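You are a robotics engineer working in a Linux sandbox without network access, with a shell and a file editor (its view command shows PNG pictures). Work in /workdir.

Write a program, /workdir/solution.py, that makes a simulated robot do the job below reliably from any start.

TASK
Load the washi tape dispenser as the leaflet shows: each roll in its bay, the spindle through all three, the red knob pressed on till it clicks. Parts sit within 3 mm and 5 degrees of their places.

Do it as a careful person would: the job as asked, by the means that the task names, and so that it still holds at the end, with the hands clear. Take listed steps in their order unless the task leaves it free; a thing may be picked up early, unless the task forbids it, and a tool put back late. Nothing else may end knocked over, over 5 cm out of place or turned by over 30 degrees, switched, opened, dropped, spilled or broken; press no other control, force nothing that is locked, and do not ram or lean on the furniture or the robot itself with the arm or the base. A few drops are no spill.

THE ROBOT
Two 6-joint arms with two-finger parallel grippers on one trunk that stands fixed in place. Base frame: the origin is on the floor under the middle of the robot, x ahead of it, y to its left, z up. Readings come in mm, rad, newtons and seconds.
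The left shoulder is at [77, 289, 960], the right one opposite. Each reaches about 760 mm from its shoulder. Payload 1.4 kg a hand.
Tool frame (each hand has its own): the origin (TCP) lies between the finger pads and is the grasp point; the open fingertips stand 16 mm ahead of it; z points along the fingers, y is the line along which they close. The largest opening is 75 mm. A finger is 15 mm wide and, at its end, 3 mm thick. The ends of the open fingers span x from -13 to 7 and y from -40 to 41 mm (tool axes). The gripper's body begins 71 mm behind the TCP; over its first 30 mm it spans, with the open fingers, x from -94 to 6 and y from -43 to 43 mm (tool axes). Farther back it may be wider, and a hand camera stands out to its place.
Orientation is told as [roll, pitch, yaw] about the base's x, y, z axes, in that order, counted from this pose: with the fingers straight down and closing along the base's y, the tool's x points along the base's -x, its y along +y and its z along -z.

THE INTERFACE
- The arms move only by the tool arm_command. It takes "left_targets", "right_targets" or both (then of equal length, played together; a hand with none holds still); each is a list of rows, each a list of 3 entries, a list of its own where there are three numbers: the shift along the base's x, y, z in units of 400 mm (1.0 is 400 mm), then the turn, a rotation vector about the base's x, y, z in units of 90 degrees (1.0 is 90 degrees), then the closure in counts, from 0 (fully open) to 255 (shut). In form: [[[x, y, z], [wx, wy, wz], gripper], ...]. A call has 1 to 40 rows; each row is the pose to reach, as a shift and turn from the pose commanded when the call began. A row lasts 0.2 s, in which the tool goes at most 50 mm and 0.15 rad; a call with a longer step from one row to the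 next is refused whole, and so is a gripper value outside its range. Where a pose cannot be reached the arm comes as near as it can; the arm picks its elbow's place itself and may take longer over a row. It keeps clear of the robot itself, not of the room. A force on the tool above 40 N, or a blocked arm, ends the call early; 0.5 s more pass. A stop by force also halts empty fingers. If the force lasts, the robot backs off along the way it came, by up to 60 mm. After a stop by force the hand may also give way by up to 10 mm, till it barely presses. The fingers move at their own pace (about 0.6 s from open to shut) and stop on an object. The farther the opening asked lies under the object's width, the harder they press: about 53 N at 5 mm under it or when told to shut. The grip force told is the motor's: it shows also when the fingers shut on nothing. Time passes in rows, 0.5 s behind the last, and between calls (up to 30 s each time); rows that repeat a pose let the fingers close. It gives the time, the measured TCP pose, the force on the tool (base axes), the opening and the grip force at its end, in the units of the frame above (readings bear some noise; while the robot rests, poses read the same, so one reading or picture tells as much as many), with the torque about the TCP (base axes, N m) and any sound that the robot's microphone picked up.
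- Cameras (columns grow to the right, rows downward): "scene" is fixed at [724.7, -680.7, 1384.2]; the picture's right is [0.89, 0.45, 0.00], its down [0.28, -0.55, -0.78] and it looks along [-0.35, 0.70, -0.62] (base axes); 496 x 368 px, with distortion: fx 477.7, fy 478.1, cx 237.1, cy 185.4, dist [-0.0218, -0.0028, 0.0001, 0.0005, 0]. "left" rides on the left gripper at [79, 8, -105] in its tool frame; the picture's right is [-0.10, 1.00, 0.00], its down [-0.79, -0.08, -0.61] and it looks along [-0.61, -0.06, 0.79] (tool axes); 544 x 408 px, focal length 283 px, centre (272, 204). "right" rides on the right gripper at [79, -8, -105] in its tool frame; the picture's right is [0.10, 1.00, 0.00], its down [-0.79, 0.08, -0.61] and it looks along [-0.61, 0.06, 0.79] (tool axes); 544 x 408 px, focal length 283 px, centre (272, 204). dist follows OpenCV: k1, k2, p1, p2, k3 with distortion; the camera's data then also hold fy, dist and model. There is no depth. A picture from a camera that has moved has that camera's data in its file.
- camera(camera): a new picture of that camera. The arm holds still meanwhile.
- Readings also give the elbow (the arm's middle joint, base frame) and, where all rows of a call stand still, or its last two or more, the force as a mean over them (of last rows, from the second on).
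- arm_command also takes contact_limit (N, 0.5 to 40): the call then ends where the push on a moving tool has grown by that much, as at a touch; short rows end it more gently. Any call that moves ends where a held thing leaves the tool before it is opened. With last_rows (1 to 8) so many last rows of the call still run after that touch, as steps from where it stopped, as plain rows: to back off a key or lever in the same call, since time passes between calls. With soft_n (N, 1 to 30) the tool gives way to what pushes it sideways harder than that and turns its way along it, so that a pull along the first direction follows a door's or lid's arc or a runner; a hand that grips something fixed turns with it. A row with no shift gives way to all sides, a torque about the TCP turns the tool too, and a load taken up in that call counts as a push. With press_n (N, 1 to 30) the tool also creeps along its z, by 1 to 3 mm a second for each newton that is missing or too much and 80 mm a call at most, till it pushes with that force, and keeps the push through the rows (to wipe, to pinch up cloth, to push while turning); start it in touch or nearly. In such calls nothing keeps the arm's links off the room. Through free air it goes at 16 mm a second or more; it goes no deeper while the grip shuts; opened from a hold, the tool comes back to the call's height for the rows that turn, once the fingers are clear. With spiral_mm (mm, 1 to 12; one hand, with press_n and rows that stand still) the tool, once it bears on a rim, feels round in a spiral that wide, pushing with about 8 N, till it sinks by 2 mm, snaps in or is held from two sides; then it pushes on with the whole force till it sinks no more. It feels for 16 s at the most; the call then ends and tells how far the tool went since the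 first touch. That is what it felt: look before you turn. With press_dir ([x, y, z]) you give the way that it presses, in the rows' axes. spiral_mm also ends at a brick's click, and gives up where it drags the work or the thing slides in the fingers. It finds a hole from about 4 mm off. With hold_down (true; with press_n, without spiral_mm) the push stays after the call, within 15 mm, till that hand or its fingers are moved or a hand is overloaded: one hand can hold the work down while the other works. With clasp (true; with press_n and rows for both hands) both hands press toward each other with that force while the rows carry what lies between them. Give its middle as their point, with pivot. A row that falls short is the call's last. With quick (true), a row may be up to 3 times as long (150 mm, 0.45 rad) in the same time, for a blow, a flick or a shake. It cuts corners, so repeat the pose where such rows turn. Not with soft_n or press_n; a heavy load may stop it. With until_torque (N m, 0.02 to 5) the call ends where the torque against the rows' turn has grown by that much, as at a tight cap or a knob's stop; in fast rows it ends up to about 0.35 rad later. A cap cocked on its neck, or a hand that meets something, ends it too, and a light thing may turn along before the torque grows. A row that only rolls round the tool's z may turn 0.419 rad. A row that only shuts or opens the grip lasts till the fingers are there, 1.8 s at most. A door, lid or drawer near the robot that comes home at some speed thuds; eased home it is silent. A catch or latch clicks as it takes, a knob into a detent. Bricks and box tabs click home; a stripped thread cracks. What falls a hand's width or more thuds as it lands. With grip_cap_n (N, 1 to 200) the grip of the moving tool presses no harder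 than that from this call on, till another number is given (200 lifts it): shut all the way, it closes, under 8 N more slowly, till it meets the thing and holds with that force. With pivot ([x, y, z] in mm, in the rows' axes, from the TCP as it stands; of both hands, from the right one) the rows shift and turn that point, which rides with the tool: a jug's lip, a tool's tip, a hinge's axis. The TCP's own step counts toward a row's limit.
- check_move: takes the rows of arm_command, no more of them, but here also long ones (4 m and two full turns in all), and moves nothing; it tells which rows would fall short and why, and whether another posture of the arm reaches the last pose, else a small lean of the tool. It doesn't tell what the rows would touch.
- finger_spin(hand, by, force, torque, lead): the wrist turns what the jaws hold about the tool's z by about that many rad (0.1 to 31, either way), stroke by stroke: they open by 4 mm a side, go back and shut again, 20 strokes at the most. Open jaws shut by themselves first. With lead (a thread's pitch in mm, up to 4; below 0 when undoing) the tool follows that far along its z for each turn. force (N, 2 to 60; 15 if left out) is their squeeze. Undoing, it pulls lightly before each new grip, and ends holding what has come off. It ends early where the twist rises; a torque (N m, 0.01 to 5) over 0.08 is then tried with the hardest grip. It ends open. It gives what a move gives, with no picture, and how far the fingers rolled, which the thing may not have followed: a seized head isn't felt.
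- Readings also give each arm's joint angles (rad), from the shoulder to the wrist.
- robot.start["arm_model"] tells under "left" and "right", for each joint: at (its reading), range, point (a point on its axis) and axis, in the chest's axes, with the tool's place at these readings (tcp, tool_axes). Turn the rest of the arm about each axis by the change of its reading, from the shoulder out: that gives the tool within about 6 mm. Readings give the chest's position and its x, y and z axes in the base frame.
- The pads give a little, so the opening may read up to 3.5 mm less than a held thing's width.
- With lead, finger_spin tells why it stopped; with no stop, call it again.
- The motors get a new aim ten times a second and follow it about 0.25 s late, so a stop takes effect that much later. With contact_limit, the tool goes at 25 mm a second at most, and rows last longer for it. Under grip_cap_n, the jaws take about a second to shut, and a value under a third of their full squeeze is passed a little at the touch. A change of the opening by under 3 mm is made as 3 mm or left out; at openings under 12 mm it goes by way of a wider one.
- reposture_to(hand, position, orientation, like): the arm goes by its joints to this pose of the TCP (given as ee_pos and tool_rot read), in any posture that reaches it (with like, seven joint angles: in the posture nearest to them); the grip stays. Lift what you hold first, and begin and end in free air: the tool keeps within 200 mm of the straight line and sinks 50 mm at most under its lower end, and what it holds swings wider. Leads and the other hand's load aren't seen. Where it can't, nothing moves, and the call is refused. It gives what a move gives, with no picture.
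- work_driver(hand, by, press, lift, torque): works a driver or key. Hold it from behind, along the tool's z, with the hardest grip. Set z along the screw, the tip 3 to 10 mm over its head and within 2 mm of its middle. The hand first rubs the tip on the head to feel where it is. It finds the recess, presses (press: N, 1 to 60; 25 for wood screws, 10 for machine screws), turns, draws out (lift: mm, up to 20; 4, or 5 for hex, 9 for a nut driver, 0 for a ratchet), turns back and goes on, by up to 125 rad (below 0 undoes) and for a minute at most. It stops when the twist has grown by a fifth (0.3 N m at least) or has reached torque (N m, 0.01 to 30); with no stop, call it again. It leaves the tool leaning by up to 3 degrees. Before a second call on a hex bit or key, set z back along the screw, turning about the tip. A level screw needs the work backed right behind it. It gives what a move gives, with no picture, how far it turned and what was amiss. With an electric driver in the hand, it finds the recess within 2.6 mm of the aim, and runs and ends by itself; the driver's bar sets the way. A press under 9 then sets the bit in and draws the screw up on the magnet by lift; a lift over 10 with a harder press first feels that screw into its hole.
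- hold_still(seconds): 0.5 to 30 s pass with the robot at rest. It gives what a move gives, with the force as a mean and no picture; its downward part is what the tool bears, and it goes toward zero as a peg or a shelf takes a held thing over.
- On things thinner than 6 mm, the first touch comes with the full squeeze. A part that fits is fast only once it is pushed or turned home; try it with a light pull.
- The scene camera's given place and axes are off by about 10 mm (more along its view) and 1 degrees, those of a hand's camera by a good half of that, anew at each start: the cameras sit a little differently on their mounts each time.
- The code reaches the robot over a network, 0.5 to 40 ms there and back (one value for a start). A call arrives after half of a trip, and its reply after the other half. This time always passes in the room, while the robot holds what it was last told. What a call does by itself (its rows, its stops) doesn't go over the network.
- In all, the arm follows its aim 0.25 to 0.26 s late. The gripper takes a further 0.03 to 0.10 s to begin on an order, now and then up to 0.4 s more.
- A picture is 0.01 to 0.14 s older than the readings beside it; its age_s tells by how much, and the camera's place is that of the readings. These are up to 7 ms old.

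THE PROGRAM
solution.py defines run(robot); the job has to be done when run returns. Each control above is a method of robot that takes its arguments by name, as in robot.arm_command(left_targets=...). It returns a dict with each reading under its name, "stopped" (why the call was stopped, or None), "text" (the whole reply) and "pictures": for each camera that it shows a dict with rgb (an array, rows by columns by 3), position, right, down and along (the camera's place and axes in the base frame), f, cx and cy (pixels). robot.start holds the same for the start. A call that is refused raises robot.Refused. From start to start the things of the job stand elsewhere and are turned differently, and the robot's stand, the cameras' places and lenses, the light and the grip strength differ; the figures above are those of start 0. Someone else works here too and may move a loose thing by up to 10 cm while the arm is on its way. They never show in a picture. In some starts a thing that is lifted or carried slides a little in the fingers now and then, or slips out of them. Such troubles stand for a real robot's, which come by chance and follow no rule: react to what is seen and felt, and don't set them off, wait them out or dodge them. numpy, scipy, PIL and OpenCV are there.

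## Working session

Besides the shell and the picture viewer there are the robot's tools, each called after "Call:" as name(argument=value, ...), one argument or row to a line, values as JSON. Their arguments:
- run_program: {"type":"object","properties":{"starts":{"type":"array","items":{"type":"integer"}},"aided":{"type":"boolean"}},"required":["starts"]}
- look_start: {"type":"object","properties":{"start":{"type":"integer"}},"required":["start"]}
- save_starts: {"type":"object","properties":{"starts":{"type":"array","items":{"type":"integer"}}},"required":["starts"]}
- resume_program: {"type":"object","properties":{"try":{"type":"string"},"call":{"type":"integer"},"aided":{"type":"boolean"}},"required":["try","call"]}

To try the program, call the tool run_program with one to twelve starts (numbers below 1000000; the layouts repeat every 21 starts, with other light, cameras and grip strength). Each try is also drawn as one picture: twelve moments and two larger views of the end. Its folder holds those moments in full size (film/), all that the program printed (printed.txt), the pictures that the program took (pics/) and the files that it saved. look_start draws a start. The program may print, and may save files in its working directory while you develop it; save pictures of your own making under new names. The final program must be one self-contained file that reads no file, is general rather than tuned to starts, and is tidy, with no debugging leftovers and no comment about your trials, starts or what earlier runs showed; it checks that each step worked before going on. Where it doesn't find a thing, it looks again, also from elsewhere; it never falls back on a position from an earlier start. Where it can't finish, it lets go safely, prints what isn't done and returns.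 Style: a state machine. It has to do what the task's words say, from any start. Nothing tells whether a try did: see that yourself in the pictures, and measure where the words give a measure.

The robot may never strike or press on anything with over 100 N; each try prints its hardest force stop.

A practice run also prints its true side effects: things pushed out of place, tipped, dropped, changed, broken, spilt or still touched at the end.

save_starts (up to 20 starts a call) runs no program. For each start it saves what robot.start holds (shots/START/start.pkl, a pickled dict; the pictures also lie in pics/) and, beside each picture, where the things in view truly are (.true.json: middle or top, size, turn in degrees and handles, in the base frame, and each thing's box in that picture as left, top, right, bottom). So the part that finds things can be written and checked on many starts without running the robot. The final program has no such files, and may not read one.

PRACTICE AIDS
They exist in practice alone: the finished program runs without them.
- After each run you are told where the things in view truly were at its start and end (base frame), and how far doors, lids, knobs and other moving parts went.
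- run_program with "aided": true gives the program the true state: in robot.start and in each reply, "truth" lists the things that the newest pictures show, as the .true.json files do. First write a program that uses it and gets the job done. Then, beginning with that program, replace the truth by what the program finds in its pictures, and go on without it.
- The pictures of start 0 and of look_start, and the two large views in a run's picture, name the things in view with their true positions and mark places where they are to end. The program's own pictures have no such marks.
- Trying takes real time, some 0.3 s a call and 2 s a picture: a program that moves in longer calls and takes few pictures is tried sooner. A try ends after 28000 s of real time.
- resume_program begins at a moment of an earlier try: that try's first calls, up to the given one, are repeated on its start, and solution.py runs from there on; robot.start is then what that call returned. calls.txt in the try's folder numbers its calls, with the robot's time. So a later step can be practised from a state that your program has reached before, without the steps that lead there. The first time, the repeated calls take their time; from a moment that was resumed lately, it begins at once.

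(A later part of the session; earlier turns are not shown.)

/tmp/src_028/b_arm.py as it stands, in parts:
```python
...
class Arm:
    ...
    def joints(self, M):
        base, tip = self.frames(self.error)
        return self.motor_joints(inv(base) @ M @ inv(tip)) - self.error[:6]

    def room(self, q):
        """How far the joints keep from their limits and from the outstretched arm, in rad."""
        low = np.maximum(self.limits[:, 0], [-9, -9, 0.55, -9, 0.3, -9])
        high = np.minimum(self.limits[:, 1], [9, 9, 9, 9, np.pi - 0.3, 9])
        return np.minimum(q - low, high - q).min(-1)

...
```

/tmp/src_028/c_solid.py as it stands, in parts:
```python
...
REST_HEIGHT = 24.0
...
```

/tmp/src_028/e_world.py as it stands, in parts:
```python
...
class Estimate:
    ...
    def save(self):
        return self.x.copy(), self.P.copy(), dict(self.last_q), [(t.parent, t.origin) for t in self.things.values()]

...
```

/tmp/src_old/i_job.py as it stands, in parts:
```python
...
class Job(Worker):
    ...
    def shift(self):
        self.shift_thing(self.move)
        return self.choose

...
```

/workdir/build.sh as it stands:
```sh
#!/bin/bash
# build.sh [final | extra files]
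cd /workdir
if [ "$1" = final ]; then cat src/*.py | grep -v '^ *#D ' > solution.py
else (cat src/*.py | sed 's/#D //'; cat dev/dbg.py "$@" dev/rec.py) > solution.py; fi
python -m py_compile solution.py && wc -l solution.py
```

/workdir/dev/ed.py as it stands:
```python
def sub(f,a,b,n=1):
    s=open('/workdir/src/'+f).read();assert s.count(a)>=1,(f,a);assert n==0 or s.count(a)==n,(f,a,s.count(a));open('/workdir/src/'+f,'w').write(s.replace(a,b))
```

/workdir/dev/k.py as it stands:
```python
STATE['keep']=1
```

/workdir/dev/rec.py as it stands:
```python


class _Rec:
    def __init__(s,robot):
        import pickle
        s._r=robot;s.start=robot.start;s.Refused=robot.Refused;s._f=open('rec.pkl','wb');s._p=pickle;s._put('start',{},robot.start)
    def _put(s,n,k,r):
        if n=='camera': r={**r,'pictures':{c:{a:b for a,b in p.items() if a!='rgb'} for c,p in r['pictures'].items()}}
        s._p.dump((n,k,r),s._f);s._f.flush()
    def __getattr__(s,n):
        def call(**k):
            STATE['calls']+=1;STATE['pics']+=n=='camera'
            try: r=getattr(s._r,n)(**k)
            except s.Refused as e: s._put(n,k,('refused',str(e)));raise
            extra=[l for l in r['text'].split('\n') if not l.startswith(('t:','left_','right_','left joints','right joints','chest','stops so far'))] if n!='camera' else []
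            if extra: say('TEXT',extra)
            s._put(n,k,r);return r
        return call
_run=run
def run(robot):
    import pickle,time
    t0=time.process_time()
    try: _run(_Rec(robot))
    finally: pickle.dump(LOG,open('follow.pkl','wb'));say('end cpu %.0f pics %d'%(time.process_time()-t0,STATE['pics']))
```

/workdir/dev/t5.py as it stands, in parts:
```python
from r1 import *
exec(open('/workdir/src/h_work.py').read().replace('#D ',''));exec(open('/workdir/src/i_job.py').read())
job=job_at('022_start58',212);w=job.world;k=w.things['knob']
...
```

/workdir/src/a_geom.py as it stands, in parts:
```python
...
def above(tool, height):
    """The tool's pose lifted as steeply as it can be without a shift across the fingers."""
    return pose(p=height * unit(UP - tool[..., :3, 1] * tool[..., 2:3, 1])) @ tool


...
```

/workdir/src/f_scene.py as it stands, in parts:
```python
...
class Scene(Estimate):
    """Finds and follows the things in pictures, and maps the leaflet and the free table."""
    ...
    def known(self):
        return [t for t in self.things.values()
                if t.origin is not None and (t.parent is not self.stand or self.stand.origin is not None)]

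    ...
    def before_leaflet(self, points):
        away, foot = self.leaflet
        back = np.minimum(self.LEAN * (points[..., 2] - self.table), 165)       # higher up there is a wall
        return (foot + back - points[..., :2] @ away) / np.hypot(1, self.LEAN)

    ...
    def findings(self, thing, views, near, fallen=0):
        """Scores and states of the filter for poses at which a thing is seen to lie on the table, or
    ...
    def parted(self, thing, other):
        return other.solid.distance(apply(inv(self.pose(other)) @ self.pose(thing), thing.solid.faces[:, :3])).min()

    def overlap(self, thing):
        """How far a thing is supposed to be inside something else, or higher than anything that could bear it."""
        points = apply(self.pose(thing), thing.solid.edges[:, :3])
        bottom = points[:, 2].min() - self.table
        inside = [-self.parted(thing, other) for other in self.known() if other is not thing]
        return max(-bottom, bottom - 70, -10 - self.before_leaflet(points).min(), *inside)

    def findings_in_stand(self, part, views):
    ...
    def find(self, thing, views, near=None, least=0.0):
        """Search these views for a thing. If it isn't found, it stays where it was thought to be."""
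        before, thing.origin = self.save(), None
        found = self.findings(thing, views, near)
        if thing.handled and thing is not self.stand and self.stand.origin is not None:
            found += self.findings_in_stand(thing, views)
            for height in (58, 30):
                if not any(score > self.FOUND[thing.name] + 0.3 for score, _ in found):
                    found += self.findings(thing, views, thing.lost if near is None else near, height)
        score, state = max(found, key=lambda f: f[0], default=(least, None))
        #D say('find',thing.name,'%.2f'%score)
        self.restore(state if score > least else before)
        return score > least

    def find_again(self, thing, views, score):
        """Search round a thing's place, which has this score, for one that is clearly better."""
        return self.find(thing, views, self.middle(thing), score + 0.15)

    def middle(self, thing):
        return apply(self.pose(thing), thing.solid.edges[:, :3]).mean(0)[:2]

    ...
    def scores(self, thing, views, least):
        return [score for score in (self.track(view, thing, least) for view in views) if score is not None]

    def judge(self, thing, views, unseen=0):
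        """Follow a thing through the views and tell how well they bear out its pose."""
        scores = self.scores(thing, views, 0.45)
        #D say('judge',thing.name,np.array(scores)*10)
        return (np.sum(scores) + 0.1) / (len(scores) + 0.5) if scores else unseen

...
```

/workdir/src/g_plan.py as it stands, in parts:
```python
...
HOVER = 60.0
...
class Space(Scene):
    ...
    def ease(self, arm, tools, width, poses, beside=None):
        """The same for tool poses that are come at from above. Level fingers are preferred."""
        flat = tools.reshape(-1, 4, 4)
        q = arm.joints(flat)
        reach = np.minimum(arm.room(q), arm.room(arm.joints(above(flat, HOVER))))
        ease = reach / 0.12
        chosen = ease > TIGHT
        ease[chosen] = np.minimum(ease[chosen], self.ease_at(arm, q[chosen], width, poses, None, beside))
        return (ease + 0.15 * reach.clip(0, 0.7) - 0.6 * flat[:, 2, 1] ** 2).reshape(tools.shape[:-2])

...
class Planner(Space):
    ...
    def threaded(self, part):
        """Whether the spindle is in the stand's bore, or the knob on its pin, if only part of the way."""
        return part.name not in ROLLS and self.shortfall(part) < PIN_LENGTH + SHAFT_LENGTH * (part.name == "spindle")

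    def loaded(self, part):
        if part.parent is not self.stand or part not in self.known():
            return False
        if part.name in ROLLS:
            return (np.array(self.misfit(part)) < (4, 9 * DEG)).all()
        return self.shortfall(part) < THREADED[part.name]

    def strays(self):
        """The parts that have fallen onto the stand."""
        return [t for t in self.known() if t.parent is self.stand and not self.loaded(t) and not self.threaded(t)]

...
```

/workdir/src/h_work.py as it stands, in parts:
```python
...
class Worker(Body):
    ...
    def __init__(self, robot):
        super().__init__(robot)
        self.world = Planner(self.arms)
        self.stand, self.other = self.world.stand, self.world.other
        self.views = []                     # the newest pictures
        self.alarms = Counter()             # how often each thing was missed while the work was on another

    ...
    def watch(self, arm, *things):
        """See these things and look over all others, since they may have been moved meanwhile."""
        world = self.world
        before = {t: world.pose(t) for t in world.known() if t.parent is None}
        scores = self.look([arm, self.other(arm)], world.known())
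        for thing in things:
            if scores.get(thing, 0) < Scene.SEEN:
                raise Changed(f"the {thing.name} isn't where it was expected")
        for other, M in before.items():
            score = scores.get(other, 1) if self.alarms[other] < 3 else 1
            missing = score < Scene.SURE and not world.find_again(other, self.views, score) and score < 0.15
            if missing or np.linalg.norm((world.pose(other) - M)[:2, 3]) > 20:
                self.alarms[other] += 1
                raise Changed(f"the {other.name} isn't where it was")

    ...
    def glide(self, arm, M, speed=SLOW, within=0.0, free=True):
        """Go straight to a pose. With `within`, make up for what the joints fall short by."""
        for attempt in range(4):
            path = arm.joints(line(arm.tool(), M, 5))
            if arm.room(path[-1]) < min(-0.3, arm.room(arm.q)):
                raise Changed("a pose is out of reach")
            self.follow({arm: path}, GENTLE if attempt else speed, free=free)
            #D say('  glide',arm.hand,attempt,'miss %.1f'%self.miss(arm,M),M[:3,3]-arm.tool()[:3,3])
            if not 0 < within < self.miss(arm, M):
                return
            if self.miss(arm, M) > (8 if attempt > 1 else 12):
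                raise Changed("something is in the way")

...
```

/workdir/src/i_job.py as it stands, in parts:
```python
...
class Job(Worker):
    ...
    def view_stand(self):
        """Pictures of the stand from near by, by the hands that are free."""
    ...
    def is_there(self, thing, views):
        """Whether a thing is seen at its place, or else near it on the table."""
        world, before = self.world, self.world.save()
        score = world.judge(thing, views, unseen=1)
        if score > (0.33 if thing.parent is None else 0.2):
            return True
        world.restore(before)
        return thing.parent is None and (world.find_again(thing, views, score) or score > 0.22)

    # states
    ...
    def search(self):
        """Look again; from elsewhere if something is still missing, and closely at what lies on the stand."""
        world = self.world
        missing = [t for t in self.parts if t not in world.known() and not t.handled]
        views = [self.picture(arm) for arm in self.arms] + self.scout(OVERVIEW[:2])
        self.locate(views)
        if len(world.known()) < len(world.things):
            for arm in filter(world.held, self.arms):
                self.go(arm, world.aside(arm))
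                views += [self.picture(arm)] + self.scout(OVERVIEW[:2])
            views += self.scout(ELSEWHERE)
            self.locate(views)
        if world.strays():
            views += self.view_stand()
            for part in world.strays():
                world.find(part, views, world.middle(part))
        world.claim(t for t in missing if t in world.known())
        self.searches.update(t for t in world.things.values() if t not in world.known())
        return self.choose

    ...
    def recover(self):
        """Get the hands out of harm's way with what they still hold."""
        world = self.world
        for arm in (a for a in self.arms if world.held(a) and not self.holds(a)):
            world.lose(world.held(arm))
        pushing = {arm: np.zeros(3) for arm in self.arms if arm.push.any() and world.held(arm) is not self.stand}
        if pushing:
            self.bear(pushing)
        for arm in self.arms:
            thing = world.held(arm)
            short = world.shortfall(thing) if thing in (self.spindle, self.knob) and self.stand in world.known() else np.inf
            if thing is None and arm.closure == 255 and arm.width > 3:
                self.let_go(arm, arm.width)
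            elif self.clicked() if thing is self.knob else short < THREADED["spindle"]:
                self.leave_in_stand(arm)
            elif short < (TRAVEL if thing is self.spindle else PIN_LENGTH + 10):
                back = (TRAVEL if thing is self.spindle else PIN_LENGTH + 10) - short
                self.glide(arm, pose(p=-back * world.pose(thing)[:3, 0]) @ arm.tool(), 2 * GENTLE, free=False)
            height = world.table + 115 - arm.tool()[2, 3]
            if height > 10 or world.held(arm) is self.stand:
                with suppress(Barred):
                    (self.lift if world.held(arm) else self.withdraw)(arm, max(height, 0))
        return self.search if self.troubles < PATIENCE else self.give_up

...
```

```bash
cd /workdir; awk '$1>=405 && $1<=492' runs/031_start5/log.txt | grep -v CHECKPOINT | grep -i 'spi' | cut -c1-220 | head -120; grep -h judge runs/028_*/log.txt | grep -E 'teal|pink|yellow' | awk '$1>200' | head -40
```

```text
410 judge spindle [8.  4.8 3.7]
410 world sta(461,12,739|-34) tea(445,34,781|-34) pin(464,21,782|-34) yel(495,0,857|-35) spi(586,-146,752|120) kno(456,-101,747|141) table 738.7
414     pic 182 r spindle 0.34 LOW
414   finding spindle 0 0.33 [538. -53. 753.] [-0.5  0.9 -0.1] [6.3 0.1]
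414 judge spindle [-0.   1.2]
414 judge spindle [ 0.4 -0.6]
414 judge spindle [-0.4 -0.2]
414 judge spindle [-0.4 -0.7]
414 judge spindle [ 0.5 -0.8]
414 judge spindle [ 0.7 -0.7]
414 judge spindle [ 0.3 -0.8]
414 judge spindle [ 0.5 -0.5]
414 judge spindle [ 0.9 -0.8]
414 judge spindle [ 0.5 -1. ]
414   finding spindle 58 -0.96 [670. -75. 843.] [ 0.8  0.5 -0.4] [7.7]
414   finding spindle 58 0.61 [657. -77. 848.] [ 1.   0.  -0.3] [7.7]
414   finding spindle 58 0.58 [734. -30. 810.] [-0.8 -0.5  0.3] [7.3]
414 find spindle 0.61
414 TROUBLE the spindle isn't where it was
419     loosen spindle right [10.6 20.3  4.6 -0.3  1.9  2.7]
419 judge spindle [7.4 3.6]
419 world sta(461,11,739|-34) tea(445,34,781|-34) pin(464,21,782|-34) yel(392,77,854|97) spi(663,-68,845|1) kno(455,-101,747|145) table 738.6
423     pic 187 r spindle 0.70 
432 world sta(462,11,739|-35) tea(445,34,781|-34) pin(464,21,782|-34) yel(379,77,751|-60) spi(665,-68,842|0) kno(456,-101,747|146) table 738.6
436     pic 191 r spindle 0.72 
456     pic 196 l spindle 0.16 LOW
456     pic 196 r spindle 0.03 LOW
456 judge spindle [1.1]
456 judge spindle [1.6]
456 judge spindle [1.3]
456 judge spindle [0. 0.]
456 judge spindle [ 4.4 -0.1]
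456 judge spindle [4. 0.]
456     loosen spindle left [ 4.2 -0.2 -5.1  0.1 -1.   0.1]
456 judge spindle [3.8 0.1]
456 judge spindle [-1.5  0.1]
456 judge spindle [-0.7  0. ]
456 judge spindle [ 1.  -0.1]
456   finding spindle 58 -3.37 [774.  -6. 798.] [-0.8 -0.5  0.2] [-0.2  5.7]
456   finding spindle 58 -5.58 [711. -47. 810.] [ 1.   0.3 -0.1] [0.3 5.7]
456   finding spindle 58 -3.07 [772.  -6. 806.] [-0.8 -0.5 -0. ] [1.  5.4]
456   finding spindle 58 -0.45 [758. -38. 802.] [-0.9  0.4  0.2] [5.2 1.4]
456   finding spindle 58 -2.34 [692.  72. 814.] [-0.7 -0.6  0.4] [0.6 5. ]
456   finding spindle 58 -1.26 [681.  63. 816.] [-0.8 -0.6  0. ] [0.9 4.7]
456   finding spindle 58 0.32 [735. -35. 807.] [-0.8 -0.6  0.2] [2.4 4.7]
456   finding spindle 30 0.16 [ 577. -135.  758.] [ 0.6 -0.8 -0.2] [ 6.1 -0.1]
456   finding spindle 30 0.41 [ 588. -147.  753.] [ 0.6 -0.8  0.1] [4.7]
456 find spindle 0.31
480 world sta(461,11,739|-34) tea(445,34,781|-34) pin(464,21,782|-34) yel(487,4,782|-35) spi(666,-68,842|0) kno(456,-101,747|148) table 738.6
480 == STATE fetch spindle right 1.5 [343.4  16.6]
484     pic 208 r spindle 0.23 LOW
484     pic 208 l spindle 0.01 LOW
484 TROUBLE the spindle isn't where it was expected
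490     loosen spindle right [ 7.5 20.1  3.4  6.9  3.3  3.6]
490 judge spindle [0.2 2.4 5.9]
490   finding spindle 0 0.33 [813. -72. 763.] [-0.9  0.5 -0. ] [ 5.1  4.7 -0. ]
490     loosen spindle left [ 2.  15.9  3.9  0.3  0.1 -5.4]
490   finding spindle 0 0.25 [819. -69. 763.] [-0.9  0.5  0. ] [ 5.   4.7 -0.5  0.1]
490   finding spindle 0 0.31 [835. -76. 753.] [-0.9  0.5 -0.1] [ 4.7  4.4 -0.2]
490   finding spindle 0 0.26 [769. -24. 753.] [ 0.5 -0.8 -0.1] [4.5 1.7 0.9]
490     loosen spindle left [33.5 21.5  9.8  0.5  1.5  9.7]
490     loosen spindle left [33.5 21.5  9.8  0.5  1.5  9.7]
490     loosen spindle right [-5.9 26.4 17.7  0.9  0.5 -0.2]
490   finding spindle 0 0.43 [764. -39. 770.] [ 0.9 -0.5 -0.1] [4.4 5.1 3.4]
490 judge spindle [4.4 2.5 0.7]
490 judge spindle [ 3.8  3.1 -1.6]
490     loosen spindle left [11.1 -1.6 -7.7 -0.2 -2.7  0.6]
490 judge spindle [ 3.7  2.9 -2.1]
490 judge spindle [ 3.2 -1.9 -2.6]
490 judge spindle [-1.9 -1.8 -2.7]
490 judge spindle [-2.1 -2.5 -1.9 -2.7]
490 judge spindle [-2.2 -2.4 -2.1 -2.9]
490 judge spindle [-2.5 -2.4 -2.1 -3. ]
490 judge spindle [-2.6 -2.4 -2.  -2.9]
490 judge spindle [-2.7 -2.5 -1.9 -3. ]
490   finding spindle 58 -3.40 [688. -41. 832.] [ 0.9  0.2 -0.4] [2.2 3.1 2.6 6.8]
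490     loosen spindle right [31.3 -6.9 -7.9 -0.7 -3.5 -2.4]
490   finding spindle 58 -4.01 [691. -40. 826.] [ 0.9  0.2 -0.4] [2.1 4.3 2.4 6.2]
490     loosen spindle left [ 31.2 -18.   12.3   1.    1.3  -5.3]
490   finding spindle 58 0.41 [ 635. -172.  803.] [ 0.5 -0.7 -0.5] [6.6 5.4 1.6]
490     loosen spindle left [16.6 15.1 -3.1  6.8  1.8 -6.1]
490   finding spindle 58 -1.14 [754. -22. 795.] [-0.9 -0.3  0.4] [2.3 3.2 4.9 6.5]
490   finding spindle 58 -5.04 [716. -28. 815.] [ 0.8 -0.1 -0.5] [3.1 2.2 4.9 5.6]
490     loosen spindle right [23.9 -7.6 -5.3  9.2  0.1 11.1]
490   finding spindle 58 -3.76 [708. -24. 824.] [ 0.9 -0.1 -0.4] [2.6 1.9 4.6 5.9]
490   finding spindle 58 0.21 [ 673. -214.  777.] [-0.7  0.7  0.3] [ 6.1 -2.5  4.1  1.8]
490   finding spindle 58 0.16 [ 612. -137.  813.] [ 0.2 -0.9 -0.4] [ 6.1 -1.1  3.4 -1.2]
490     loosen spindle right [ 33.  -15.3   7.6   2.    1.8   5.5]
490     loosen spindle right [ 1.3 -2.3  0.2 -4.1 -0.   4. ]
490   finding spindle 30 0.22 [746. -30. 802.] [-0.9 -0.4  0.4] [2.4 4.5 3.8 4.9]
490     loosen spindle right [-0.4 -4.7  0.6  1.2  0.   2.4]
490   finding spindle 30 -0.53 [752. -27. 798.] [-0.9 -0.3  0.4] [2.3 3.5 4.8 6.4]
490   finding spindle 30 -4.84 [703. -31. 823.] [ 0.8  0.1 -0.5] [2.2 2.3 4.4 5.6]
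490     loosen spindle left [42.8 -4.  10.8  1.7 -5.9 -7.6]
490     loosen spindle right [  7.  -10.1  20.4  22.4   3.3   2.6]
490   finding spindle 30 -1.06 [766. -38. 796.] [-0.9  0.3  0.3] [3.9 0.9 6.1 5.1]
490   finding spindle 30 0.08 [747. -34. 800.] [-1.  -0.   0.2] [2.2 1.8 4.7 4. ]
490   finding spindle 30 0.34 [741. -26. 803.] [-0.8 -0.4  0.3] [2.3 4.  3.7 5. ]
490 find spindle 0.42
490 world sta(461,11,739|-34) tea(445,34,781|-34) pin(464,21,782|-34) yel(487,4,782|-35) spi(666,-68,842|0) kno(456,-101,747|150) table 738.5
490 == STATE fetch spindle right 1.5 [343.4  16.6]
324 judge teal [9.1 6.6]
324 judge pink [8.  7.2]
324 judge yellow [7.7 6.8]
221 judge teal [8.7 9.  7.9]
221 judge pink [7.5 9.  7.7]
221 judge yellow [7.9 8.9 7.6]
305 judge teal [9.1 8.6]
305 judge pink [8.2 9. ]
305 judge yellow [8.6 8.4]
291 judge teal [8.8 8.1]
291 judge pink [7.7 8.3]
291 judge yellow [8.8 8.5]
268 judge teal [8.9 8.5]
268 judge pink [8.  8.6]
268 judge yellow [7.9 8.4]
272 judge teal [9.2 8.5]
272 judge pink [8.1 8.5]
272 judge yellow [8.  8.8]
293 judge teal [9.1 7.5]
293 judge pink [7.9 8. ]
293 judge yellow [8.4 7.9]
```

```bash
cd /workdir/dev; cat > /tmp/e1.py <<'E'
from ed import sub
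sub('g_plan.py',"""        reach = np.minimum(arm.room(q), arm.room(arm.joints(above(flat, HOVER))))
""","""        reach = arm.room(arm.joints(np.array([flat, above(flat, HOVER), shift(0, 0, HOVER) @ flat]))).min(0)
""")
sub('h_work.py',"""            if arm.room(path[-1]) < min(-0.3, arm.room(arm.q)):
""","""            if free and arm.room(path[-1]) < min(-0.3, arm.room(arm.q)):
""")
sub('i_job.py',"with suppress(Barred):","with suppress(Barred, Changed):")
sub('i_job.py',"""        if world.strays():
            views += self.view_stand()
            for part in world.strays():
                world.find(part, views, world.middle(part))
""","""        inside = [t for t in world.known() if t.parent is self.stand and not world.threaded(t)]
        close = self.view_stand() if inside else []
        for part in inside:
            if world.judge(part, close, unseen=1) < 0.62 or not world.loaded(part):
                world.find(part, views + close, world.middle(part))
""")
sub('i_job.py',"""        return thing.parent is None and (world.find_again(thing, views, score) or score > 0.22)
""","""        dimly_seen = score > 0.22 and self.alarms[thing] < 2
        return thing.parent is None and (world.find_again(thing, views, score) or dimly_seen)
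""")
sub('h_work.py',"""            if scores.get(thing, 0) < Scene.SEEN:
                raise""","""            if scores.get(thing, 0) < Scene.SEEN:
                self.alarms[thing] += 1
                raise""")
sub('h_work.py',"# how often each thing was missed while the work was on another","# how often each thing was missed")
sub('f_scene.py',"""        before, thing.origin = self.save(), None
        found = self.findings(thing, views, near)
        if thing.handled and thing is not self.stand and self.stand.origin is not None:
""","""        may_have_fallen = thing.handled and (thing.origin is None or thing.parent is self.stand)
        before, thing.origin = self.save(), None
        found = self.findings(thing, views, near)
        if may_have_fallen and self.stand.origin is not None:
""")
sub('f_scene.py',"""        \"\"\"How far a thing is supposed to be inside something else, or higher than anything that could bear it.\"\"\"
""","""        \"\"\"How far a thing is supposed to be inside something else, or above all that could bear it.\"\"\"
""")
sub('f_scene.py',"""        inside = [-self.parted(thing, other) for other in self.known() if other is not thing]
        return max(-bottom, bottom - 70, -10 - self.before_leaflet(points).min(), *inside)
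""","""        nearest = min(self.parted(thing, other) for other in self.known() if other is not thing)
        return max(-bottom, -nearest, min(bottom - REST_HEIGHT, nearest) - 8, -10 - self.before_leaflet(points).min())
""")
E
python /tmp/e1.py; cd ..; ./build.sh dev/k.py dev/inj.py; cd dev; export OMP_NUM_THREADS=1 OPENBLAS_NUM_THREADS=1; (timeout 550 python p4.py 'range(0,11)' > /tmp/p4a.txt 2>&1 &) ; timeout 550 python p4.py 'range(11,21)' > /tmp/p4b.txt 2>&1; sleep 20; cat /tmp/p4a.txt /tmp/p4b.txt
```

```text
2395 solution.py
0: (543,-86,-52) tea:l0.9 pin:l0.8 yel:l1.5 spi:r1.7 [knob l1.7 (440,-100,0)] kno:l2.1 back 2.0 room 0.58 room 0.31 15s
1: (507,-32,-38) [stand r1.7 (500,-60,-40)] tea:l2.2 pin:l1.5 yel:l1.5 spi:r1.8 [knob r1.7 (420,0,0)] kno:l2.2 back 2.0 room 0.38 room 0.24 24s
2: (509,125,-50) tea:l2.1 pin:l1.5 yel:l1.5 spi:r1.8 [knob r1.0 (500,20,0)] kno:l2.1 back 1.9 room 0.46 room 0.40 11s
3: (590,21,-61) [stand l1.7 (520,40,-40)] tea:l2.1 pin:l1.5 yel:l1.5 spi:r1.6 kno:l2.1 back 1.8 room 0.31 room 0.37 10s
4: (558,-26,-58) [stand r1.7 (520,-20,-40)] tea:l2.2 pin:l1.5 yel:l1.5 spi:r1.6 kno:l2.1 back 1.9 room 0.37 room 0.36 10s
5: (562,-11,139) [stand r1.7 (520,-20,-149)] [stand l1.7 (520,-20,-50)] tea:l1.0 pin:l1.5 yel:l1.5 spi:r1.9 kno:l2.1 back 2.0 room 0.48 room 0.32 20s
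6: (573,-170,-19) [stand r1.7 (540,-160,-59)] tea:l0.7 pin:l0.9 yel:l1.4 spi:r1.9 kno:l2.2 back 2.0 room 0.81 room 0.52 10s
7: (596,91,145) [teal l1.7 (400,200,0)] [stand r1.7 (560,120,165)] [stand l1.7 (540,180,-50)] tea:l2.1 pin:l0.7 yel:l1.5 spi:r1.4 kno:l2.1 back 1.7 room 0.32 room 0.30 21s
8: (508,47,-55) [stand l1.7 (460,60,-59)] tea:r0.9 pin:r1.1 yel:l1.5 spi:r2.2 kno:l2.2 back 2.1 room 0.44 room 0.47 10s
9: (544,-22,-91) tea:r2.1 pin:l1.5 yel:r1.5 spi:r0.8 kno:l1.7 back 1.9 room 0.15 room 0.26 7s
10: (579,-94,-2) [stand r1.4 (600,-20,-80)] tea:l2.2 pin:l0.8 yel:l0.8 spi:r1.8 kno:l2.2 back 2.0 room 0.20 room 0.37 6s
11: (580,-43,-33) [yellow l1.7 (400,0,0)] [stand r1.7 (520,-20,-40)] tea:l2.2 pin:l1.1 yel:l1.5 spi:r1.6 kno:l2.2 back 1.8 room 0.37 room 0.37 21s
12: (551,-63,-41) tea:l1.0 pin:l1.5 yel:l1.4 spi:r1.4 [knob r1.7 (460,-100,0)] kno:l2.0 back 1.8 room 0.55 room 0.32 10s
13: (547,71,40) [stand l1.7 (480,80,-40)] tea:l0.7 pin:l1.5 yel:l1.5 spi:r1.7 kno:l2.2 back 1.9 room 0.26 room 0.48 9s
14: (540,64,-170) [yellow r1.7 (460,140,0)] [stand l1.7 (540,60,-70)] tea:l1.3 pin:l1.5 yel:l1.5 spi:r1.4 kno:l2.1 back 2.0 room 0.23 room 0.46 15s
15: (540,62,134) [stand l1.2 (480,100,0)] [stand r1.7 (480,100,-50)] tea:l0.7 pin:l1.5 yel:l1.5 spi:r1.9 kno:l2.2 back 1.9 room 0.51 room 0.57 18s
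16: (507,16,-53) [stand l1.7 (500,0,-40)] tea:l2.1 pin:l1.5 yel:l1.5 spi:r1.8 [knob r1.7 (480,-80,0)] kno:l2.1 back 1.9 room 0.31 room 0.45 21s
17: (564,-44,-87) [stand r1.7 (560,-40,-90)] tea:r0.7 pin:l1.5 yel:r2.1 spi:r2.2 kno:l2.0 back 2.0 room 0.19 room 0.33 9s
18: (552,-11,-44) [stand r1.7 (540,-20,-50)] tea:l0.8 pin:l1.5 yel:l1.5 spi:r1.7 kno:l2.2 back 1.9 room 0.50 room 0.43 10s
19: (572,45,-49) [stand l1.7 (540,20,-50)] tea:l1.0 pin:l1.5 yel:l1.5 spi:r1.8 kno:l1.8 back 1.9 room 0.53 room 0.30 10s
20: (552,0,-42) tea:l0.8 pin:l1.5 yel:l1.5 spi:r1.5 [knob l1.7 (480,-100,0)] kno:l2.0 back 1.8 room 0.42 room 0.37 11sTraceback (most recent call last):
  File "/tmp/e1.py", line 1, in <module>
    from ed import sub
ModuleNotFoundError: No module named 'ed'
```

```bash
cd /workdir/dev; PYTHONPATH=. python /tmp/e1.py; cd ..; ./build.sh dev/k.py dev/inj.py; cd dev; export OMP_NUM_THREADS=1 OPENBLAS_NUM_THREADS=1; (timeout 550 python p4.py 'range(0,11)' > /tmp/p4a.txt 2>&1 &) ; timeout 550 python p4.py 'range(11,21)' > /tmp/p4b.txt 2>&1; sleep 25; cat /tmp/p4a.txt /tmp/p4b.txt
```

```text
2399 solution.py
0: (543,-86,-52) tea:l0.9 pin:l0.8 yel:l1.5 spi:r1.7 [knob l1.7 (440,-100,0)] kno:l2.1 back 1.9 room 0.58 room 0.49 16s
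1: (507,-32,-38) [stand r1.7 (500,-60,-40)] tea:l2.2 pin:l1.5 yel:l1.5 spi:r1.8 [knob r1.7 (420,0,0)] kno:l2.2 back 1.9 room 0.38 room 0.46 25s
2: (509,125,-50) tea:l2.1 pin:l1.5 yel:l1.5 spi:r1.8 [knob r1.0 (500,20,0)] kno:l2.1 back 1.9 room 0.46 room 0.40 11s
3: (590,21,-61) [stand l1.7 (520,40,-40)] tea:l2.1 pin:l1.5 yel:l1.5 spi:r1.5 kno:l2.1 back 1.8 room 0.31 room 0.37 10s
4: (558,-26,-58) [stand r1.7 (520,-20,-40)] tea:l2.2 pin:l1.5 yel:l1.5 spi:r1.6 kno:l2.1 back 1.8 room 0.37 room 0.37 10s
5: (562,-11,139) [stand r1.7 (520,-20,-149)] [stand l1.7 (520,-20,-50)] tea:l1.0 pin:l1.5 yel:l1.5 spi:r1.7 kno:l2.1 back 1.9 room 0.48 room 0.47 20s
6: (573,-170,-19) [stand r1.7 (540,-160,-59)] tea:l0.7 pin:l0.9 yel:l1.4 spi:r1.9 kno:l2.2 back 2.0 room 0.81 room 0.52 10s
7: (596,91,145) [teal l1.7 (400,200,0)] [stand r1.7 (560,120,165)] [stand l1.7 (540,180,-50)] tea:l2.1 pin:l0.7 yel:l1.5 spi:r1.4 kno:l2.1 back 1.7 room 0.32 room 0.30 22s
8: (508,47,-55) [stand l1.7 (460,60,-59)] tea:r0.9 pin:r1.1 yel:l1.5 spi:r2.1 kno:l2.2 back 2.1 room 0.44 room 0.47 10s
9: (544,-22,-91) tea:r2.1 pin:l1.5 yel:r1.5 spi:r0.8 kno:l1.7 back 1.9 room 0.15 room 0.26 8s
10: (579,-94,-2) [stand r1.4 (600,-20,-80)] tea:l2.2 pin:l0.8 yel:l0.8 spi:r1.8 kno:l2.2 back 2.0 room 0.20 room 0.37 7s
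11: (580,-43,-33) [yellow l1.7 (400,0,0)] [stand r1.7 (520,-20,-40)] tea:l2.2 pin:l1.1 yel:l1.5 spi:r1.6 kno:l2.2 back 1.8 room 0.37 room 0.37 22s
12: (551,-63,-41) [stand r1.7 (540,-60,-50)] tea:l1.0 pin:l1.5 yel:l1.4 spi:r1.8 [knob r1.7 (460,-100,0)] kno:l2.0 back 1.9 room 0.59 room 0.45 20s
13: (547,71,40) [stand l1.7 (480,80,-40)] tea:l0.7 pin:l1.5 yel:l1.5 spi:r1.7 kno:l2.2 back 1.9 room 0.26 room 0.48 9s
14: (540,64,-170) [yellow r1.7 (460,140,0)] [stand l1.7 (540,60,-70)] tea:l1.3 pin:l1.5 yel:l1.5 spi:r1.4 kno:l2.1 back 2.0 room 0.23 room 0.46 15s
15: (540,62,134) [stand l1.2 (480,100,0)] [stand r1.7 (480,100,-50)] tea:l0.7 pin:l1.5 yel:l1.5 spi:r1.9 kno:l2.2 back 1.9 room 0.51 room 0.57 17s
16: (507,16,-53) [stand l1.7 (500,0,-40)] tea:l2.1 pin:l1.5 yel:l1.5 spi:r1.8 [knob r1.7 (480,-80,0)] kno:l2.1 back 1.9 room 0.31 room 0.45 21s
17: (564,-44,-87) [stand r1.7 (560,-40,-90)] tea:r0.7 pin:l1.5 yel:r2.1 spi:r2.2 kno:l2.0 back 2.0 room 0.19 room 0.33 9s
18: (552,-11,-44) [stand r1.7 (540,-20,-50)] tea:l0.8 pin:l1.5 yel:l1.5 spi:r1.6 kno:l2.2 back 1.9 room 0.50 room 0.43 10s
19: (572,45,-49) [stand l1.7 (540,20,-50)] tea:l1.0 pin:l1.5 yel:l1.5 spi:r1.7 kno:l1.8 back 1.8 room 0.53 room 0.42 10s
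20: (552,0,-42) [stand r1.7 (540,0,-50)] tea:l0.8 pin:l1.5 yel:l1.5 spi:r1.7 [knob r1.7 (480,-100,0)] kno:l2.0 back 1.9 room 0.48 room 0.45 20s
```

```bash
cd /workdir; ./build.sh dev/k.py; rm -rf /tmp/src_032; cp -r src /tmp/src_032; df -h /workdir | tail -1; du -sh runs
```

```text
2365 solution.py
/dev/vda        252G  9.7G   72G  12% /
7.9G	runs
```

Call:
run_program(
  starts=[88,89,90,91,92,93,94,95,96,97,98,99],
)

```text
start 88: the program ran to its end; ended at 436 s after 269 calls; force stops 0; side effects: none; picture: runs/032_start88/film.png
truly, at the start (base frame, mm): dispenser stand middle [557.0, -25.0, 772.0], turned -58.0 degrees; teal washi roll middle [346.0, 5.0, 750.0], turned 155.0 degrees; pink washi roll middle [302.0, 69.0, 748.0], turned 50.0 degrees; yellow washi roll middle [466.0, 107.0, 753.0], turned -58.0 degrees; spindle middle [532.0, -171.0, 764.0], turned -49.0 degrees; red end knob middle [452.0, -65.0, 749.0], turned -117.0 degrees; spindle rest middle [536.0, -176.0, 752.0], turned -49.0 degrees; dispenser leaflet middle [659.0, 119.0, 880.0], turned -45.0 degrees; red-wheeled roller middle [701.0, -291.0, 767.0], turned 105.0 degrees; roller rest middle [716.0, -260.0, 754.0], turned -45.0 degrees
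truly, at the end (base frame, mm): dispenser stand middle [520.0, -17.0, 772.0], turned -40.0 degrees; teal washi roll middle [504.0, 8.0, 783.0], turned -130.0 degrees; pink washi roll middle [524.0, -8.0, 783.0], turned -130.0 degrees; yellow washi roll middle [543.0, -25.0, 783.0], turned 50.0 degrees; spindle middle [527.0, -11.0, 783.0], turned -130.0 degrees; red end knob middle [479.0, 29.0, 783.0], turned 50.0 degrees; spindle rest middle [536.0, -176.0, 752.0], turned -49.0 degrees; dispenser leaflet middle [659.0, 119.0, 880.0], turned -45.0 degrees

start 89: the program ran to its end; ended at 504 s after 315 calls; force stops 0; side effects: none; picture: runs/032_start89/film.png
truly, at the start (base frame, mm): dispenser stand middle [561.0, -11.0, 772.0], turned 140.0 degrees; teal washi roll middle [423.0, 81.0, 750.0], turned -91.0 degrees; pink washi roll middle [303.0, 52.0, 748.0], turned 150.0 degrees; yellow washi roll middle [378.0, 16.0, 753.0], turned 126.0 degrees; spindle middle [540.0, -171.0, 764.0], turned -59.0 degrees; red end knob middle [461.0, -99.0, 749.0], turned 152.0 degrees; spindle rest middle [543.0, -176.0, 752.0], turned -59.0 degrees; dispenser leaflet middle [652.0, 129.0, 880.0], turned -45.0 degrees; red-wheeled roller middle [701.0, -291.0, 767.0], turned 105.0 degrees; roller rest middle [716.0, -260.0, 754.0], turned -45.0 degrees
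truly, at the end (base frame, mm): dispenser stand middle [518.0, -18.0, 772.0], turned -49.0 degrees; teal washi roll middle [506.0, 9.0, 783.0], turned 41.0 degrees; pink washi roll middle [523.0, -11.0, 783.0], turned 41.0 degrees; yellow washi roll middle [540.0, -30.0, 783.0], turned 41.0 degrees; spindle middle [526.0, -14.0, 783.0], turned -139.0 degrees; red end knob middle [485.0, 33.0, 783.0], turned -139.0 degrees; spindle rest middle [542.0, -176.0, 752.0], turned -59.0 degrees; dispenser leaflet middle [652.0, 129.0, 880.0], turned -45.0 degrees

start 90: the program ran to its end; ended at 459 s after 278 calls; force stops 0; side effects: none; picture: runs/032_start90/film.png
truly, at the start (base frame, mm): dispenser stand middle [571.0, -173.0, 772.0], turned -19.0 degrees; teal washi roll middle [490.0, -43.0, 750.0], turned -15.0 degrees; pink washi roll middle [408.0, 6.0, 748.0], turned -126.0 degrees; yellow washi roll middle [388.0, -149.0, 753.0], turned 53.0 degrees; spindle middle [528.0, -306.0, 764.0], turned -40.0 degrees; red end knob middle [314.0, -76.0, 749.0], turned -144.0 degrees; spindle rest middle [533.0, -310.0, 752.0], turned -40.0 degrees; dispenser leaflet middle [652.0, -12.0, 880.0], turned -45.0 degrees
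truly, at the end (base frame, mm): dispenser stand middle [539.0, -161.0, 772.0], turned -60.0 degrees; teal washi roll middle [534.0, -133.0, 783.0], turned 30.0 degrees; pink washi roll middle [546.0, -154.0, 783.0], turned 30.0 degrees; yellow washi roll middle [559.0, -177.0, 783.0], turned -150.0 degrees; spindle middle [548.0, -159.0, 783.0], turned -150.0 degrees; red end knob middle [517.0, -104.0, 783.0], turned 30.0 degrees; spindle rest middle [533.0, -310.0, 752.0], turned -40.0 degrees

start 91: the program ran to its end; ended at 551 s after 327 calls; force stops 0; side effects: none; picture: runs/032_start91/film.png
truly, at the start (base frame, mm): dispenser stand middle [589.0, 91.0, 772.0], turned 146.0 degrees; teal washi roll middle [513.0, 188.0, 750.0], turned 46.0 degrees; pink washi roll middle [457.0, 263.0, 748.0], turned -12.0 degrees; yellow washi roll middle [388.0, 139.0, 753.0], turned -23.0 degrees; spindle middle [494.0, 43.0, 764.0], turned -40.0 degrees; red end knob middle [475.0, -19.0, 749.0], turned 15.0 degrees; spindle rest middle [499.0, 39.0, 752.0], turned -40.0 degrees; dispenser leaflet middle [667.0, 262.0, 880.0], turned -45.0 degrees
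truly, at the end (base frame, mm): dispenser stand middle [535.0, 181.0, 772.0], turned -50.0 degrees; teal washi roll middle [525.0, 208.0, 783.0], turned 40.0 degrees; pink washi roll middle [541.0, 189.0, 783.0], turned 40.0 degrees; yellow washi roll middle [557.0, 169.0, 783.0], turned -140.0 degrees; spindle middle [544.0, 185.0, 783.0], turned -140.0 degrees; red end knob middle [504.0, 234.0, 783.0], turned 40.0 degrees; dispenser leaflet middle [667.0, 262.0, 880.0], turned -45.0 degrees; spindle rest middle [498.0, 39.0, 752.0], turned -41.0 degrees

start 92: the program ran to its end; ended at 459 s after 265 calls; force stops 0; side effects: none; picture: runs/032_start92/film.png
truly, at the start (base frame, mm): dispenser stand middle [510.0, 46.0, 772.0], turned -55.0 degrees; teal washi roll middle [434.0, 163.0, 750.0], turned 47.0 degrees; pink washi roll middle [605.0, -83.0, 748.0], turned 3.0 degrees; yellow washi roll middle [317.0, 46.0, 753.0], turned 117.0 degrees; spindle middle [501.0, -140.0, 764.0], turned -54.0 degrees; red end knob middle [394.0, 26.0, 749.0], turned -73.0 degrees; spindle rest middle [505.0, -145.0, 752.0], turned -54.0 degrees; dispenser leaflet middle [652.0, 129.0, 880.0], turned -45.0 degrees
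truly, at the end (base frame, mm): dispenser stand middle [460.0, 59.0, 772.0], turned -60.0 degrees; teal washi roll middle [455.0, 86.0, 783.0], turned 30.0 degrees; pink washi roll middle [467.0, 65.0, 783.0], turned 30.0 degrees; yellow washi roll middle [480.0, 42.0, 783.0], turned -150.0 degrees; spindle middle [469.0, 61.0, 783.0], turned -150.0 degrees; red end knob middle [438.0, 116.0, 783.0], turned 30.0 degrees; spindle rest middle [505.0, -145.0, 752.0], turned -54.0 degrees; dispenser leaflet middle [652.0, 129.0, 880.0], turned -45.0 degrees

start 93: the program ran to its end; ended at 433 s after 260 calls; force stops 0; side effects: none; picture: runs/032_start93/film.png
truly, at the start (base frame, mm): dispenser stand middle [547.0, -28.0, 772.0], turned -91.0 degrees; teal washi roll middle [436.0, -11.0, 750.0], turned 14.0 degrees; pink washi roll middle [503.0, 162.0, 748.0], turned -18.0 degrees; yellow washi roll middle [416.0, 134.0, 753.0], turned 61.0 degrees; spindle middle [487.0, -186.0, 764.0], turned -103.0 degrees; red end knob middle [504.0, 241.0, 749.0], turned -169.0 degrees; spindle rest middle [486.0, -192.0, 752.0], turned -103.0 degrees; red-wheeled roller middle [440.0, -351.0, 767.0], turned 60.0 degrees; roller rest middle [472.0, -340.0, 754.0], turned -90.0 degrees; plain fluted roller middle [504.0, -340.0, 767.0], turned 42.0 degrees; dispenser leaflet middle [708.0, -37.0, 880.0], turned -90.0 degrees
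truly, at the end (base frame, mm): dispenser stand middle [520.0, 39.0, 772.0], turned -70.0 degrees; teal washi roll middle [519.0, 66.0, 783.0], turned 20.0 degrees; pink washi roll middle [527.0, 44.0, 783.0], turned -160.0 degrees; yellow washi roll middle [536.0, 19.0, 783.0], turned -160.0 degrees; spindle middle [529.0, 39.0, 783.0], turned -160.0 degrees; red end knob middle [507.0, 99.0, 783.0], turned -160.0 degrees; red-wheeled roller middle [440.0, -351.0, 767.0], turned 60.0 degrees; roller rest middle [472.0, -340.0, 754.0], turned -90.0 degrees; plain fluted roller middle [504.0, -340.0, 767.0], turned 42.0 degrees; spindle rest middle [484.0, -192.0, 752.0], turned -103.0 degrees
fetch: the stand isn't where it was expected

start 94: the program ran to its end; ended at 547 s after 341 calls; force stops 0; side effects: none; picture: runs/032_start94/film.png
truly, at the start (base frame, mm): dispenser stand middle [580.0, -94.0, 772.0], turned -3.0 degrees; teal washi roll middle [541.0, 181.0, 750.0], turned 115.0 degrees; pink washi roll middle [450.0, 139.0, 748.0], turned 71.0 degrees; yellow washi roll middle [602.0, 85.0, 753.0], turned 165.0 degrees; spindle middle [459.0, 24.0, 764.0], turned -110.0 degrees; red end knob middle [534.0, 248.0, 749.0], turned 24.0 degrees; red-wheeled roller middle [490.0, -301.0, 767.0], turned 60.0 degrees; spindle rest middle [457.0, 18.0, 752.0], turned -110.0 degrees; roller rest middle [522.0, -290.0, 754.0], turned -90.0 degrees; plain fluted roller middle [554.0, -290.0, 767.0], turned 42.0 degrees; bearing block middle [467.0, -460.0, 752.0], turned -90.0 degrees
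truly, at the end (base frame, mm): dispenser stand middle [600.0, -37.0, 772.0], turned -79.0 degrees; teal washi roll middle [603.0, -8.0, 783.0], turned 11.0 degrees; pink washi roll middle [608.0, -33.0, 783.0], turned -169.0 degrees; yellow washi roll middle [613.0, -58.0, 783.0], turned -169.0 degrees; spindle middle [609.0, -37.0, 783.0], turned -169.0 degrees; red end knob middle [598.0, 25.0, 783.0], turned 11.0 degrees; red-wheeled roller middle [490.0, -301.0, 767.0], turned 60.0 degrees; bearing block middle [467.0, -460.0, 752.0], turned -90.0 degrees; roller rest middle [522.0, -290.0, 754.0], turned -90.0 degrees; plain fluted roller middle [554.0, -290.0, 767.0], turned 42.0 degrees; spindle rest middle [457.0, 18.0, 752.0], turned -110.0 degrees
fetch: the stand isn't where it was expected

start 95: the program ran to its end; ended at 485 s after 301 calls; force stops 0; side effects: none; picture: runs/032_start95/film.png
truly, at the start (base frame, mm): dispenser stand middle [579.0, -40.0, 772.0], turned -34.0 degrees; teal washi roll middle [360.0, 65.0, 750.0], turned 101.0 degrees; pink washi roll middle [454.0, 144.0, 748.0], turned 141.0 degrees; yellow washi roll middle [485.0, 73.0, 753.0], turned 117.0 degrees; spindle middle [477.0, -96.0, 764.0], turned -32.0 degrees; red end knob middle [326.0, 126.0, 749.0], turned -33.0 degrees; spindle rest middle [482.0, -99.0, 752.0], turned -32.0 degrees; dispenser leaflet middle [637.0, 147.0, 880.0], turned -45.0 degrees
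truly, at the end (base frame, mm): dispenser stand middle [518.0, -16.0, 772.0], turned -40.0 degrees; teal washi roll middle [502.0, 8.0, 783.0], turned -130.0 degrees; pink washi roll middle [522.0, -8.0, 783.0], turned -130.0 degrees; yellow washi roll middle [542.0, -25.0, 783.0], turned 50.0 degrees; spindle middle [526.0, -11.0, 783.0], turned -130.0 degrees; red end knob middle [477.0, 29.0, 783.0], turned 50.0 degrees; spindle rest middle [481.0, -100.0, 752.0], turned -33.0 degrees; dispenser leaflet middle [637.0, 147.0, 880.0], turned -45.0 degrees

start 96: the program ran to its end; ended at 522 s after 324 calls; force stops 0; side effects: none; picture: runs/032_start96/film.png
truly, at the start (base frame, mm): dispenser stand middle [551.0, -64.0, 772.0], turned -41.0 degrees; teal washi roll middle [432.0, 33.0, 750.0], turned -152.0 degrees; pink washi roll middle [348.0, 3.0, 748.0], turned -148.0 degrees; yellow washi roll middle [417.0, -94.0, 753.0], turned -63.0 degrees; spindle middle [519.0, -220.0, 764.0], turned -59.0 degrees; red end knob middle [695.0, -166.0, 749.0], turned -80.0 degrees; spindle rest middle [522.0, -225.0, 752.0], turned -59.0 degrees; dispenser leaflet middle [652.0, 58.0, 880.0], turned -45.0 degrees
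truly, at the end (base frame, mm): dispenser stand middle [533.0, -57.0, 772.0], turned -49.0 degrees; teal washi roll middle [522.0, -31.0, 783.0], turned -139.0 degrees; pink washi roll middle [539.0, -50.0, 783.0], turned -139.0 degrees; yellow washi roll middle [556.0, -70.0, 783.0], turned 41.0 degrees; spindle middle [542.0, -53.0, 783.0], turned -139.0 degrees; red end knob middle [500.0, -6.0, 783.0], turned 41.0 degrees; spindle rest middle [522.0, -225.0, 752.0], turned -60.0 degrees

start 97: the program ran to its end; ended at 460 s after 292 calls; force stops 0; side effects: none; picture: runs/032_start97/film.png
truly, at the start (base frame, mm): dispenser stand middle [547.0, 68.0, 772.0], turned 41.0 degrees; teal washi roll middle [429.0, 178.0, 750.0], turned -144.0 degrees; pink washi roll middle [276.0, 226.0, 748.0], turned 136.0 degrees; yellow washi roll middle [330.0, 75.0, 753.0], turned -165.0 degrees; spindle middle [452.0, -5.0, 764.0], turned -41.0 degrees; red end knob middle [339.0, 251.0, 749.0], turned 152.0 degrees; spindle rest middle [456.0, -9.0, 752.0], turned -41.0 degrees; dispenser leaflet middle [617.0, 235.0, 880.0], turned -45.0 degrees
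truly, at the end (base frame, mm): dispenser stand middle [479.0, 74.0, 772.0], turned -41.0 degrees; teal washi roll middle [464.0, 99.0, 783.0], turned -130.0 degrees; pink washi roll middle [483.0, 83.0, 783.0], turned 49.0 degrees; yellow washi roll middle [502.0, 66.0, 783.0], turned -131.0 degrees; spindle middle [487.0, 80.0, 783.0], turned -131.0 degrees; red end knob middle [439.0, 121.0, 783.0], turned -131.0 degrees; dispenser leaflet middle [617.0, 235.0, 880.0], turned -45.0 degrees; spindle rest middle [455.0, -10.0, 752.0], turned -43.0 degrees

start 98: the program ran to its end; ended at 499 s after 294 calls; force stops 0; side effects: none; picture: runs/032_start98/film.png
truly, at the start (base frame, mm): dispenser stand middle [539.0, 63.0, 772.0], turned -171.0 degrees; teal washi roll middle [542.0, 164.0, 750.0], turned 1.0 degrees; pink washi roll middle [560.0, 234.0, 748.0], turned 108.0 degrees; yellow washi roll middle [596.0, -43.0, 753.0], turned 19.0 degrees; spindle middle [533.0, -133.0, 764.0], turned -87.0 degrees; red end knob middle [475.0, -46.0, 749.0], turned 129.0 degrees; spindle rest middle [533.0, -140.0, 752.0], turned -87.0 degrees; red-wheeled roller middle [490.0, -301.0, 767.0], turned 60.0 degrees; roller rest middle [522.0, -290.0, 754.0], turned -90.0 degrees; plain fluted roller middle [554.0, -290.0, 767.0], turned 42.0 degrees; bearing block middle [467.0, -460.0, 752.0], turned -90.0 degrees
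truly, at the end (base frame, mm): dispenser stand middle [538.0, 60.0, 772.0], turned -70.0 degrees; teal washi roll middle [537.0, 89.0, 783.0], turned -160.0 degrees; pink washi roll middle [545.0, 66.0, 783.0], turned 20.0 degrees; yellow washi roll middle [554.0, 41.0, 783.0], turned -160.0 degrees; spindle middle [547.0, 61.0, 783.0], turned -160.0 degrees; red end knob middle [526.0, 120.0, 783.0], turned -160.0 degrees; red-wheeled roller middle [490.0, -301.0, 767.0], turned 60.0 degrees; bearing block middle [467.0, -460.0, 752.0], turned -90.0 degrees; roller rest middle [522.0, -290.0, 754.0], turned -90.0 degrees; plain fluted roller middle [554.0, -290.0, 767.0], turned 42.0 degrees; bearing block middle [467.0, -520.0, 752.0], turned -90.0 degrees; spindle rest middle [532.0, -139.0, 752.0], turned -89.0 degrees

start 99: the program ran to its end; ended at 487 s after 298 calls; force stops 0; side effects: none; picture: runs/032_start99/film.png
truly, at the start (base frame, mm): dispenser stand middle [535.0, 62.0, 772.0], turned 134.0 degrees; teal washi roll middle [409.0, 194.0, 750.0], turned -11.0 degrees; pink washi roll middle [274.0, 212.0, 748.0], turned 89.0 degrees; yellow washi roll middle [334.0, 157.0, 753.0], turned 56.0 degrees; spindle middle [457.0, -14.0, 764.0], turned -57.0 degrees; red end knob middle [375.0, 77.0, 749.0], turned 159.0 degrees; spindle rest middle [461.0, -19.0, 752.0], turned -57.0 degrees; dispenser leaflet middle [649.0, 167.0, 880.0], turned -47.0 degrees
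truly, at the end (base frame, mm): dispenser stand middle [476.0, 101.0, 772.0], turned -50.0 degrees; teal washi roll middle [465.0, 128.0, 783.0], turned 40.0 degrees; pink washi roll middle [481.0, 109.0, 783.0], turned -140.0 degrees; yellow washi roll middle [499.0, 89.0, 783.0], turned 40.0 degrees; spindle middle [485.0, 105.0, 783.0], turned -140.0 degrees; red end knob middle [444.0, 154.0, 783.0], turned -140.0 degrees; dispenser leaflet middle [649.0, 167.0, 880.0], turned -47.0 degrees; spindle rest middle [460.0, -19.0, 752.0], turned -58.0 degrees
```

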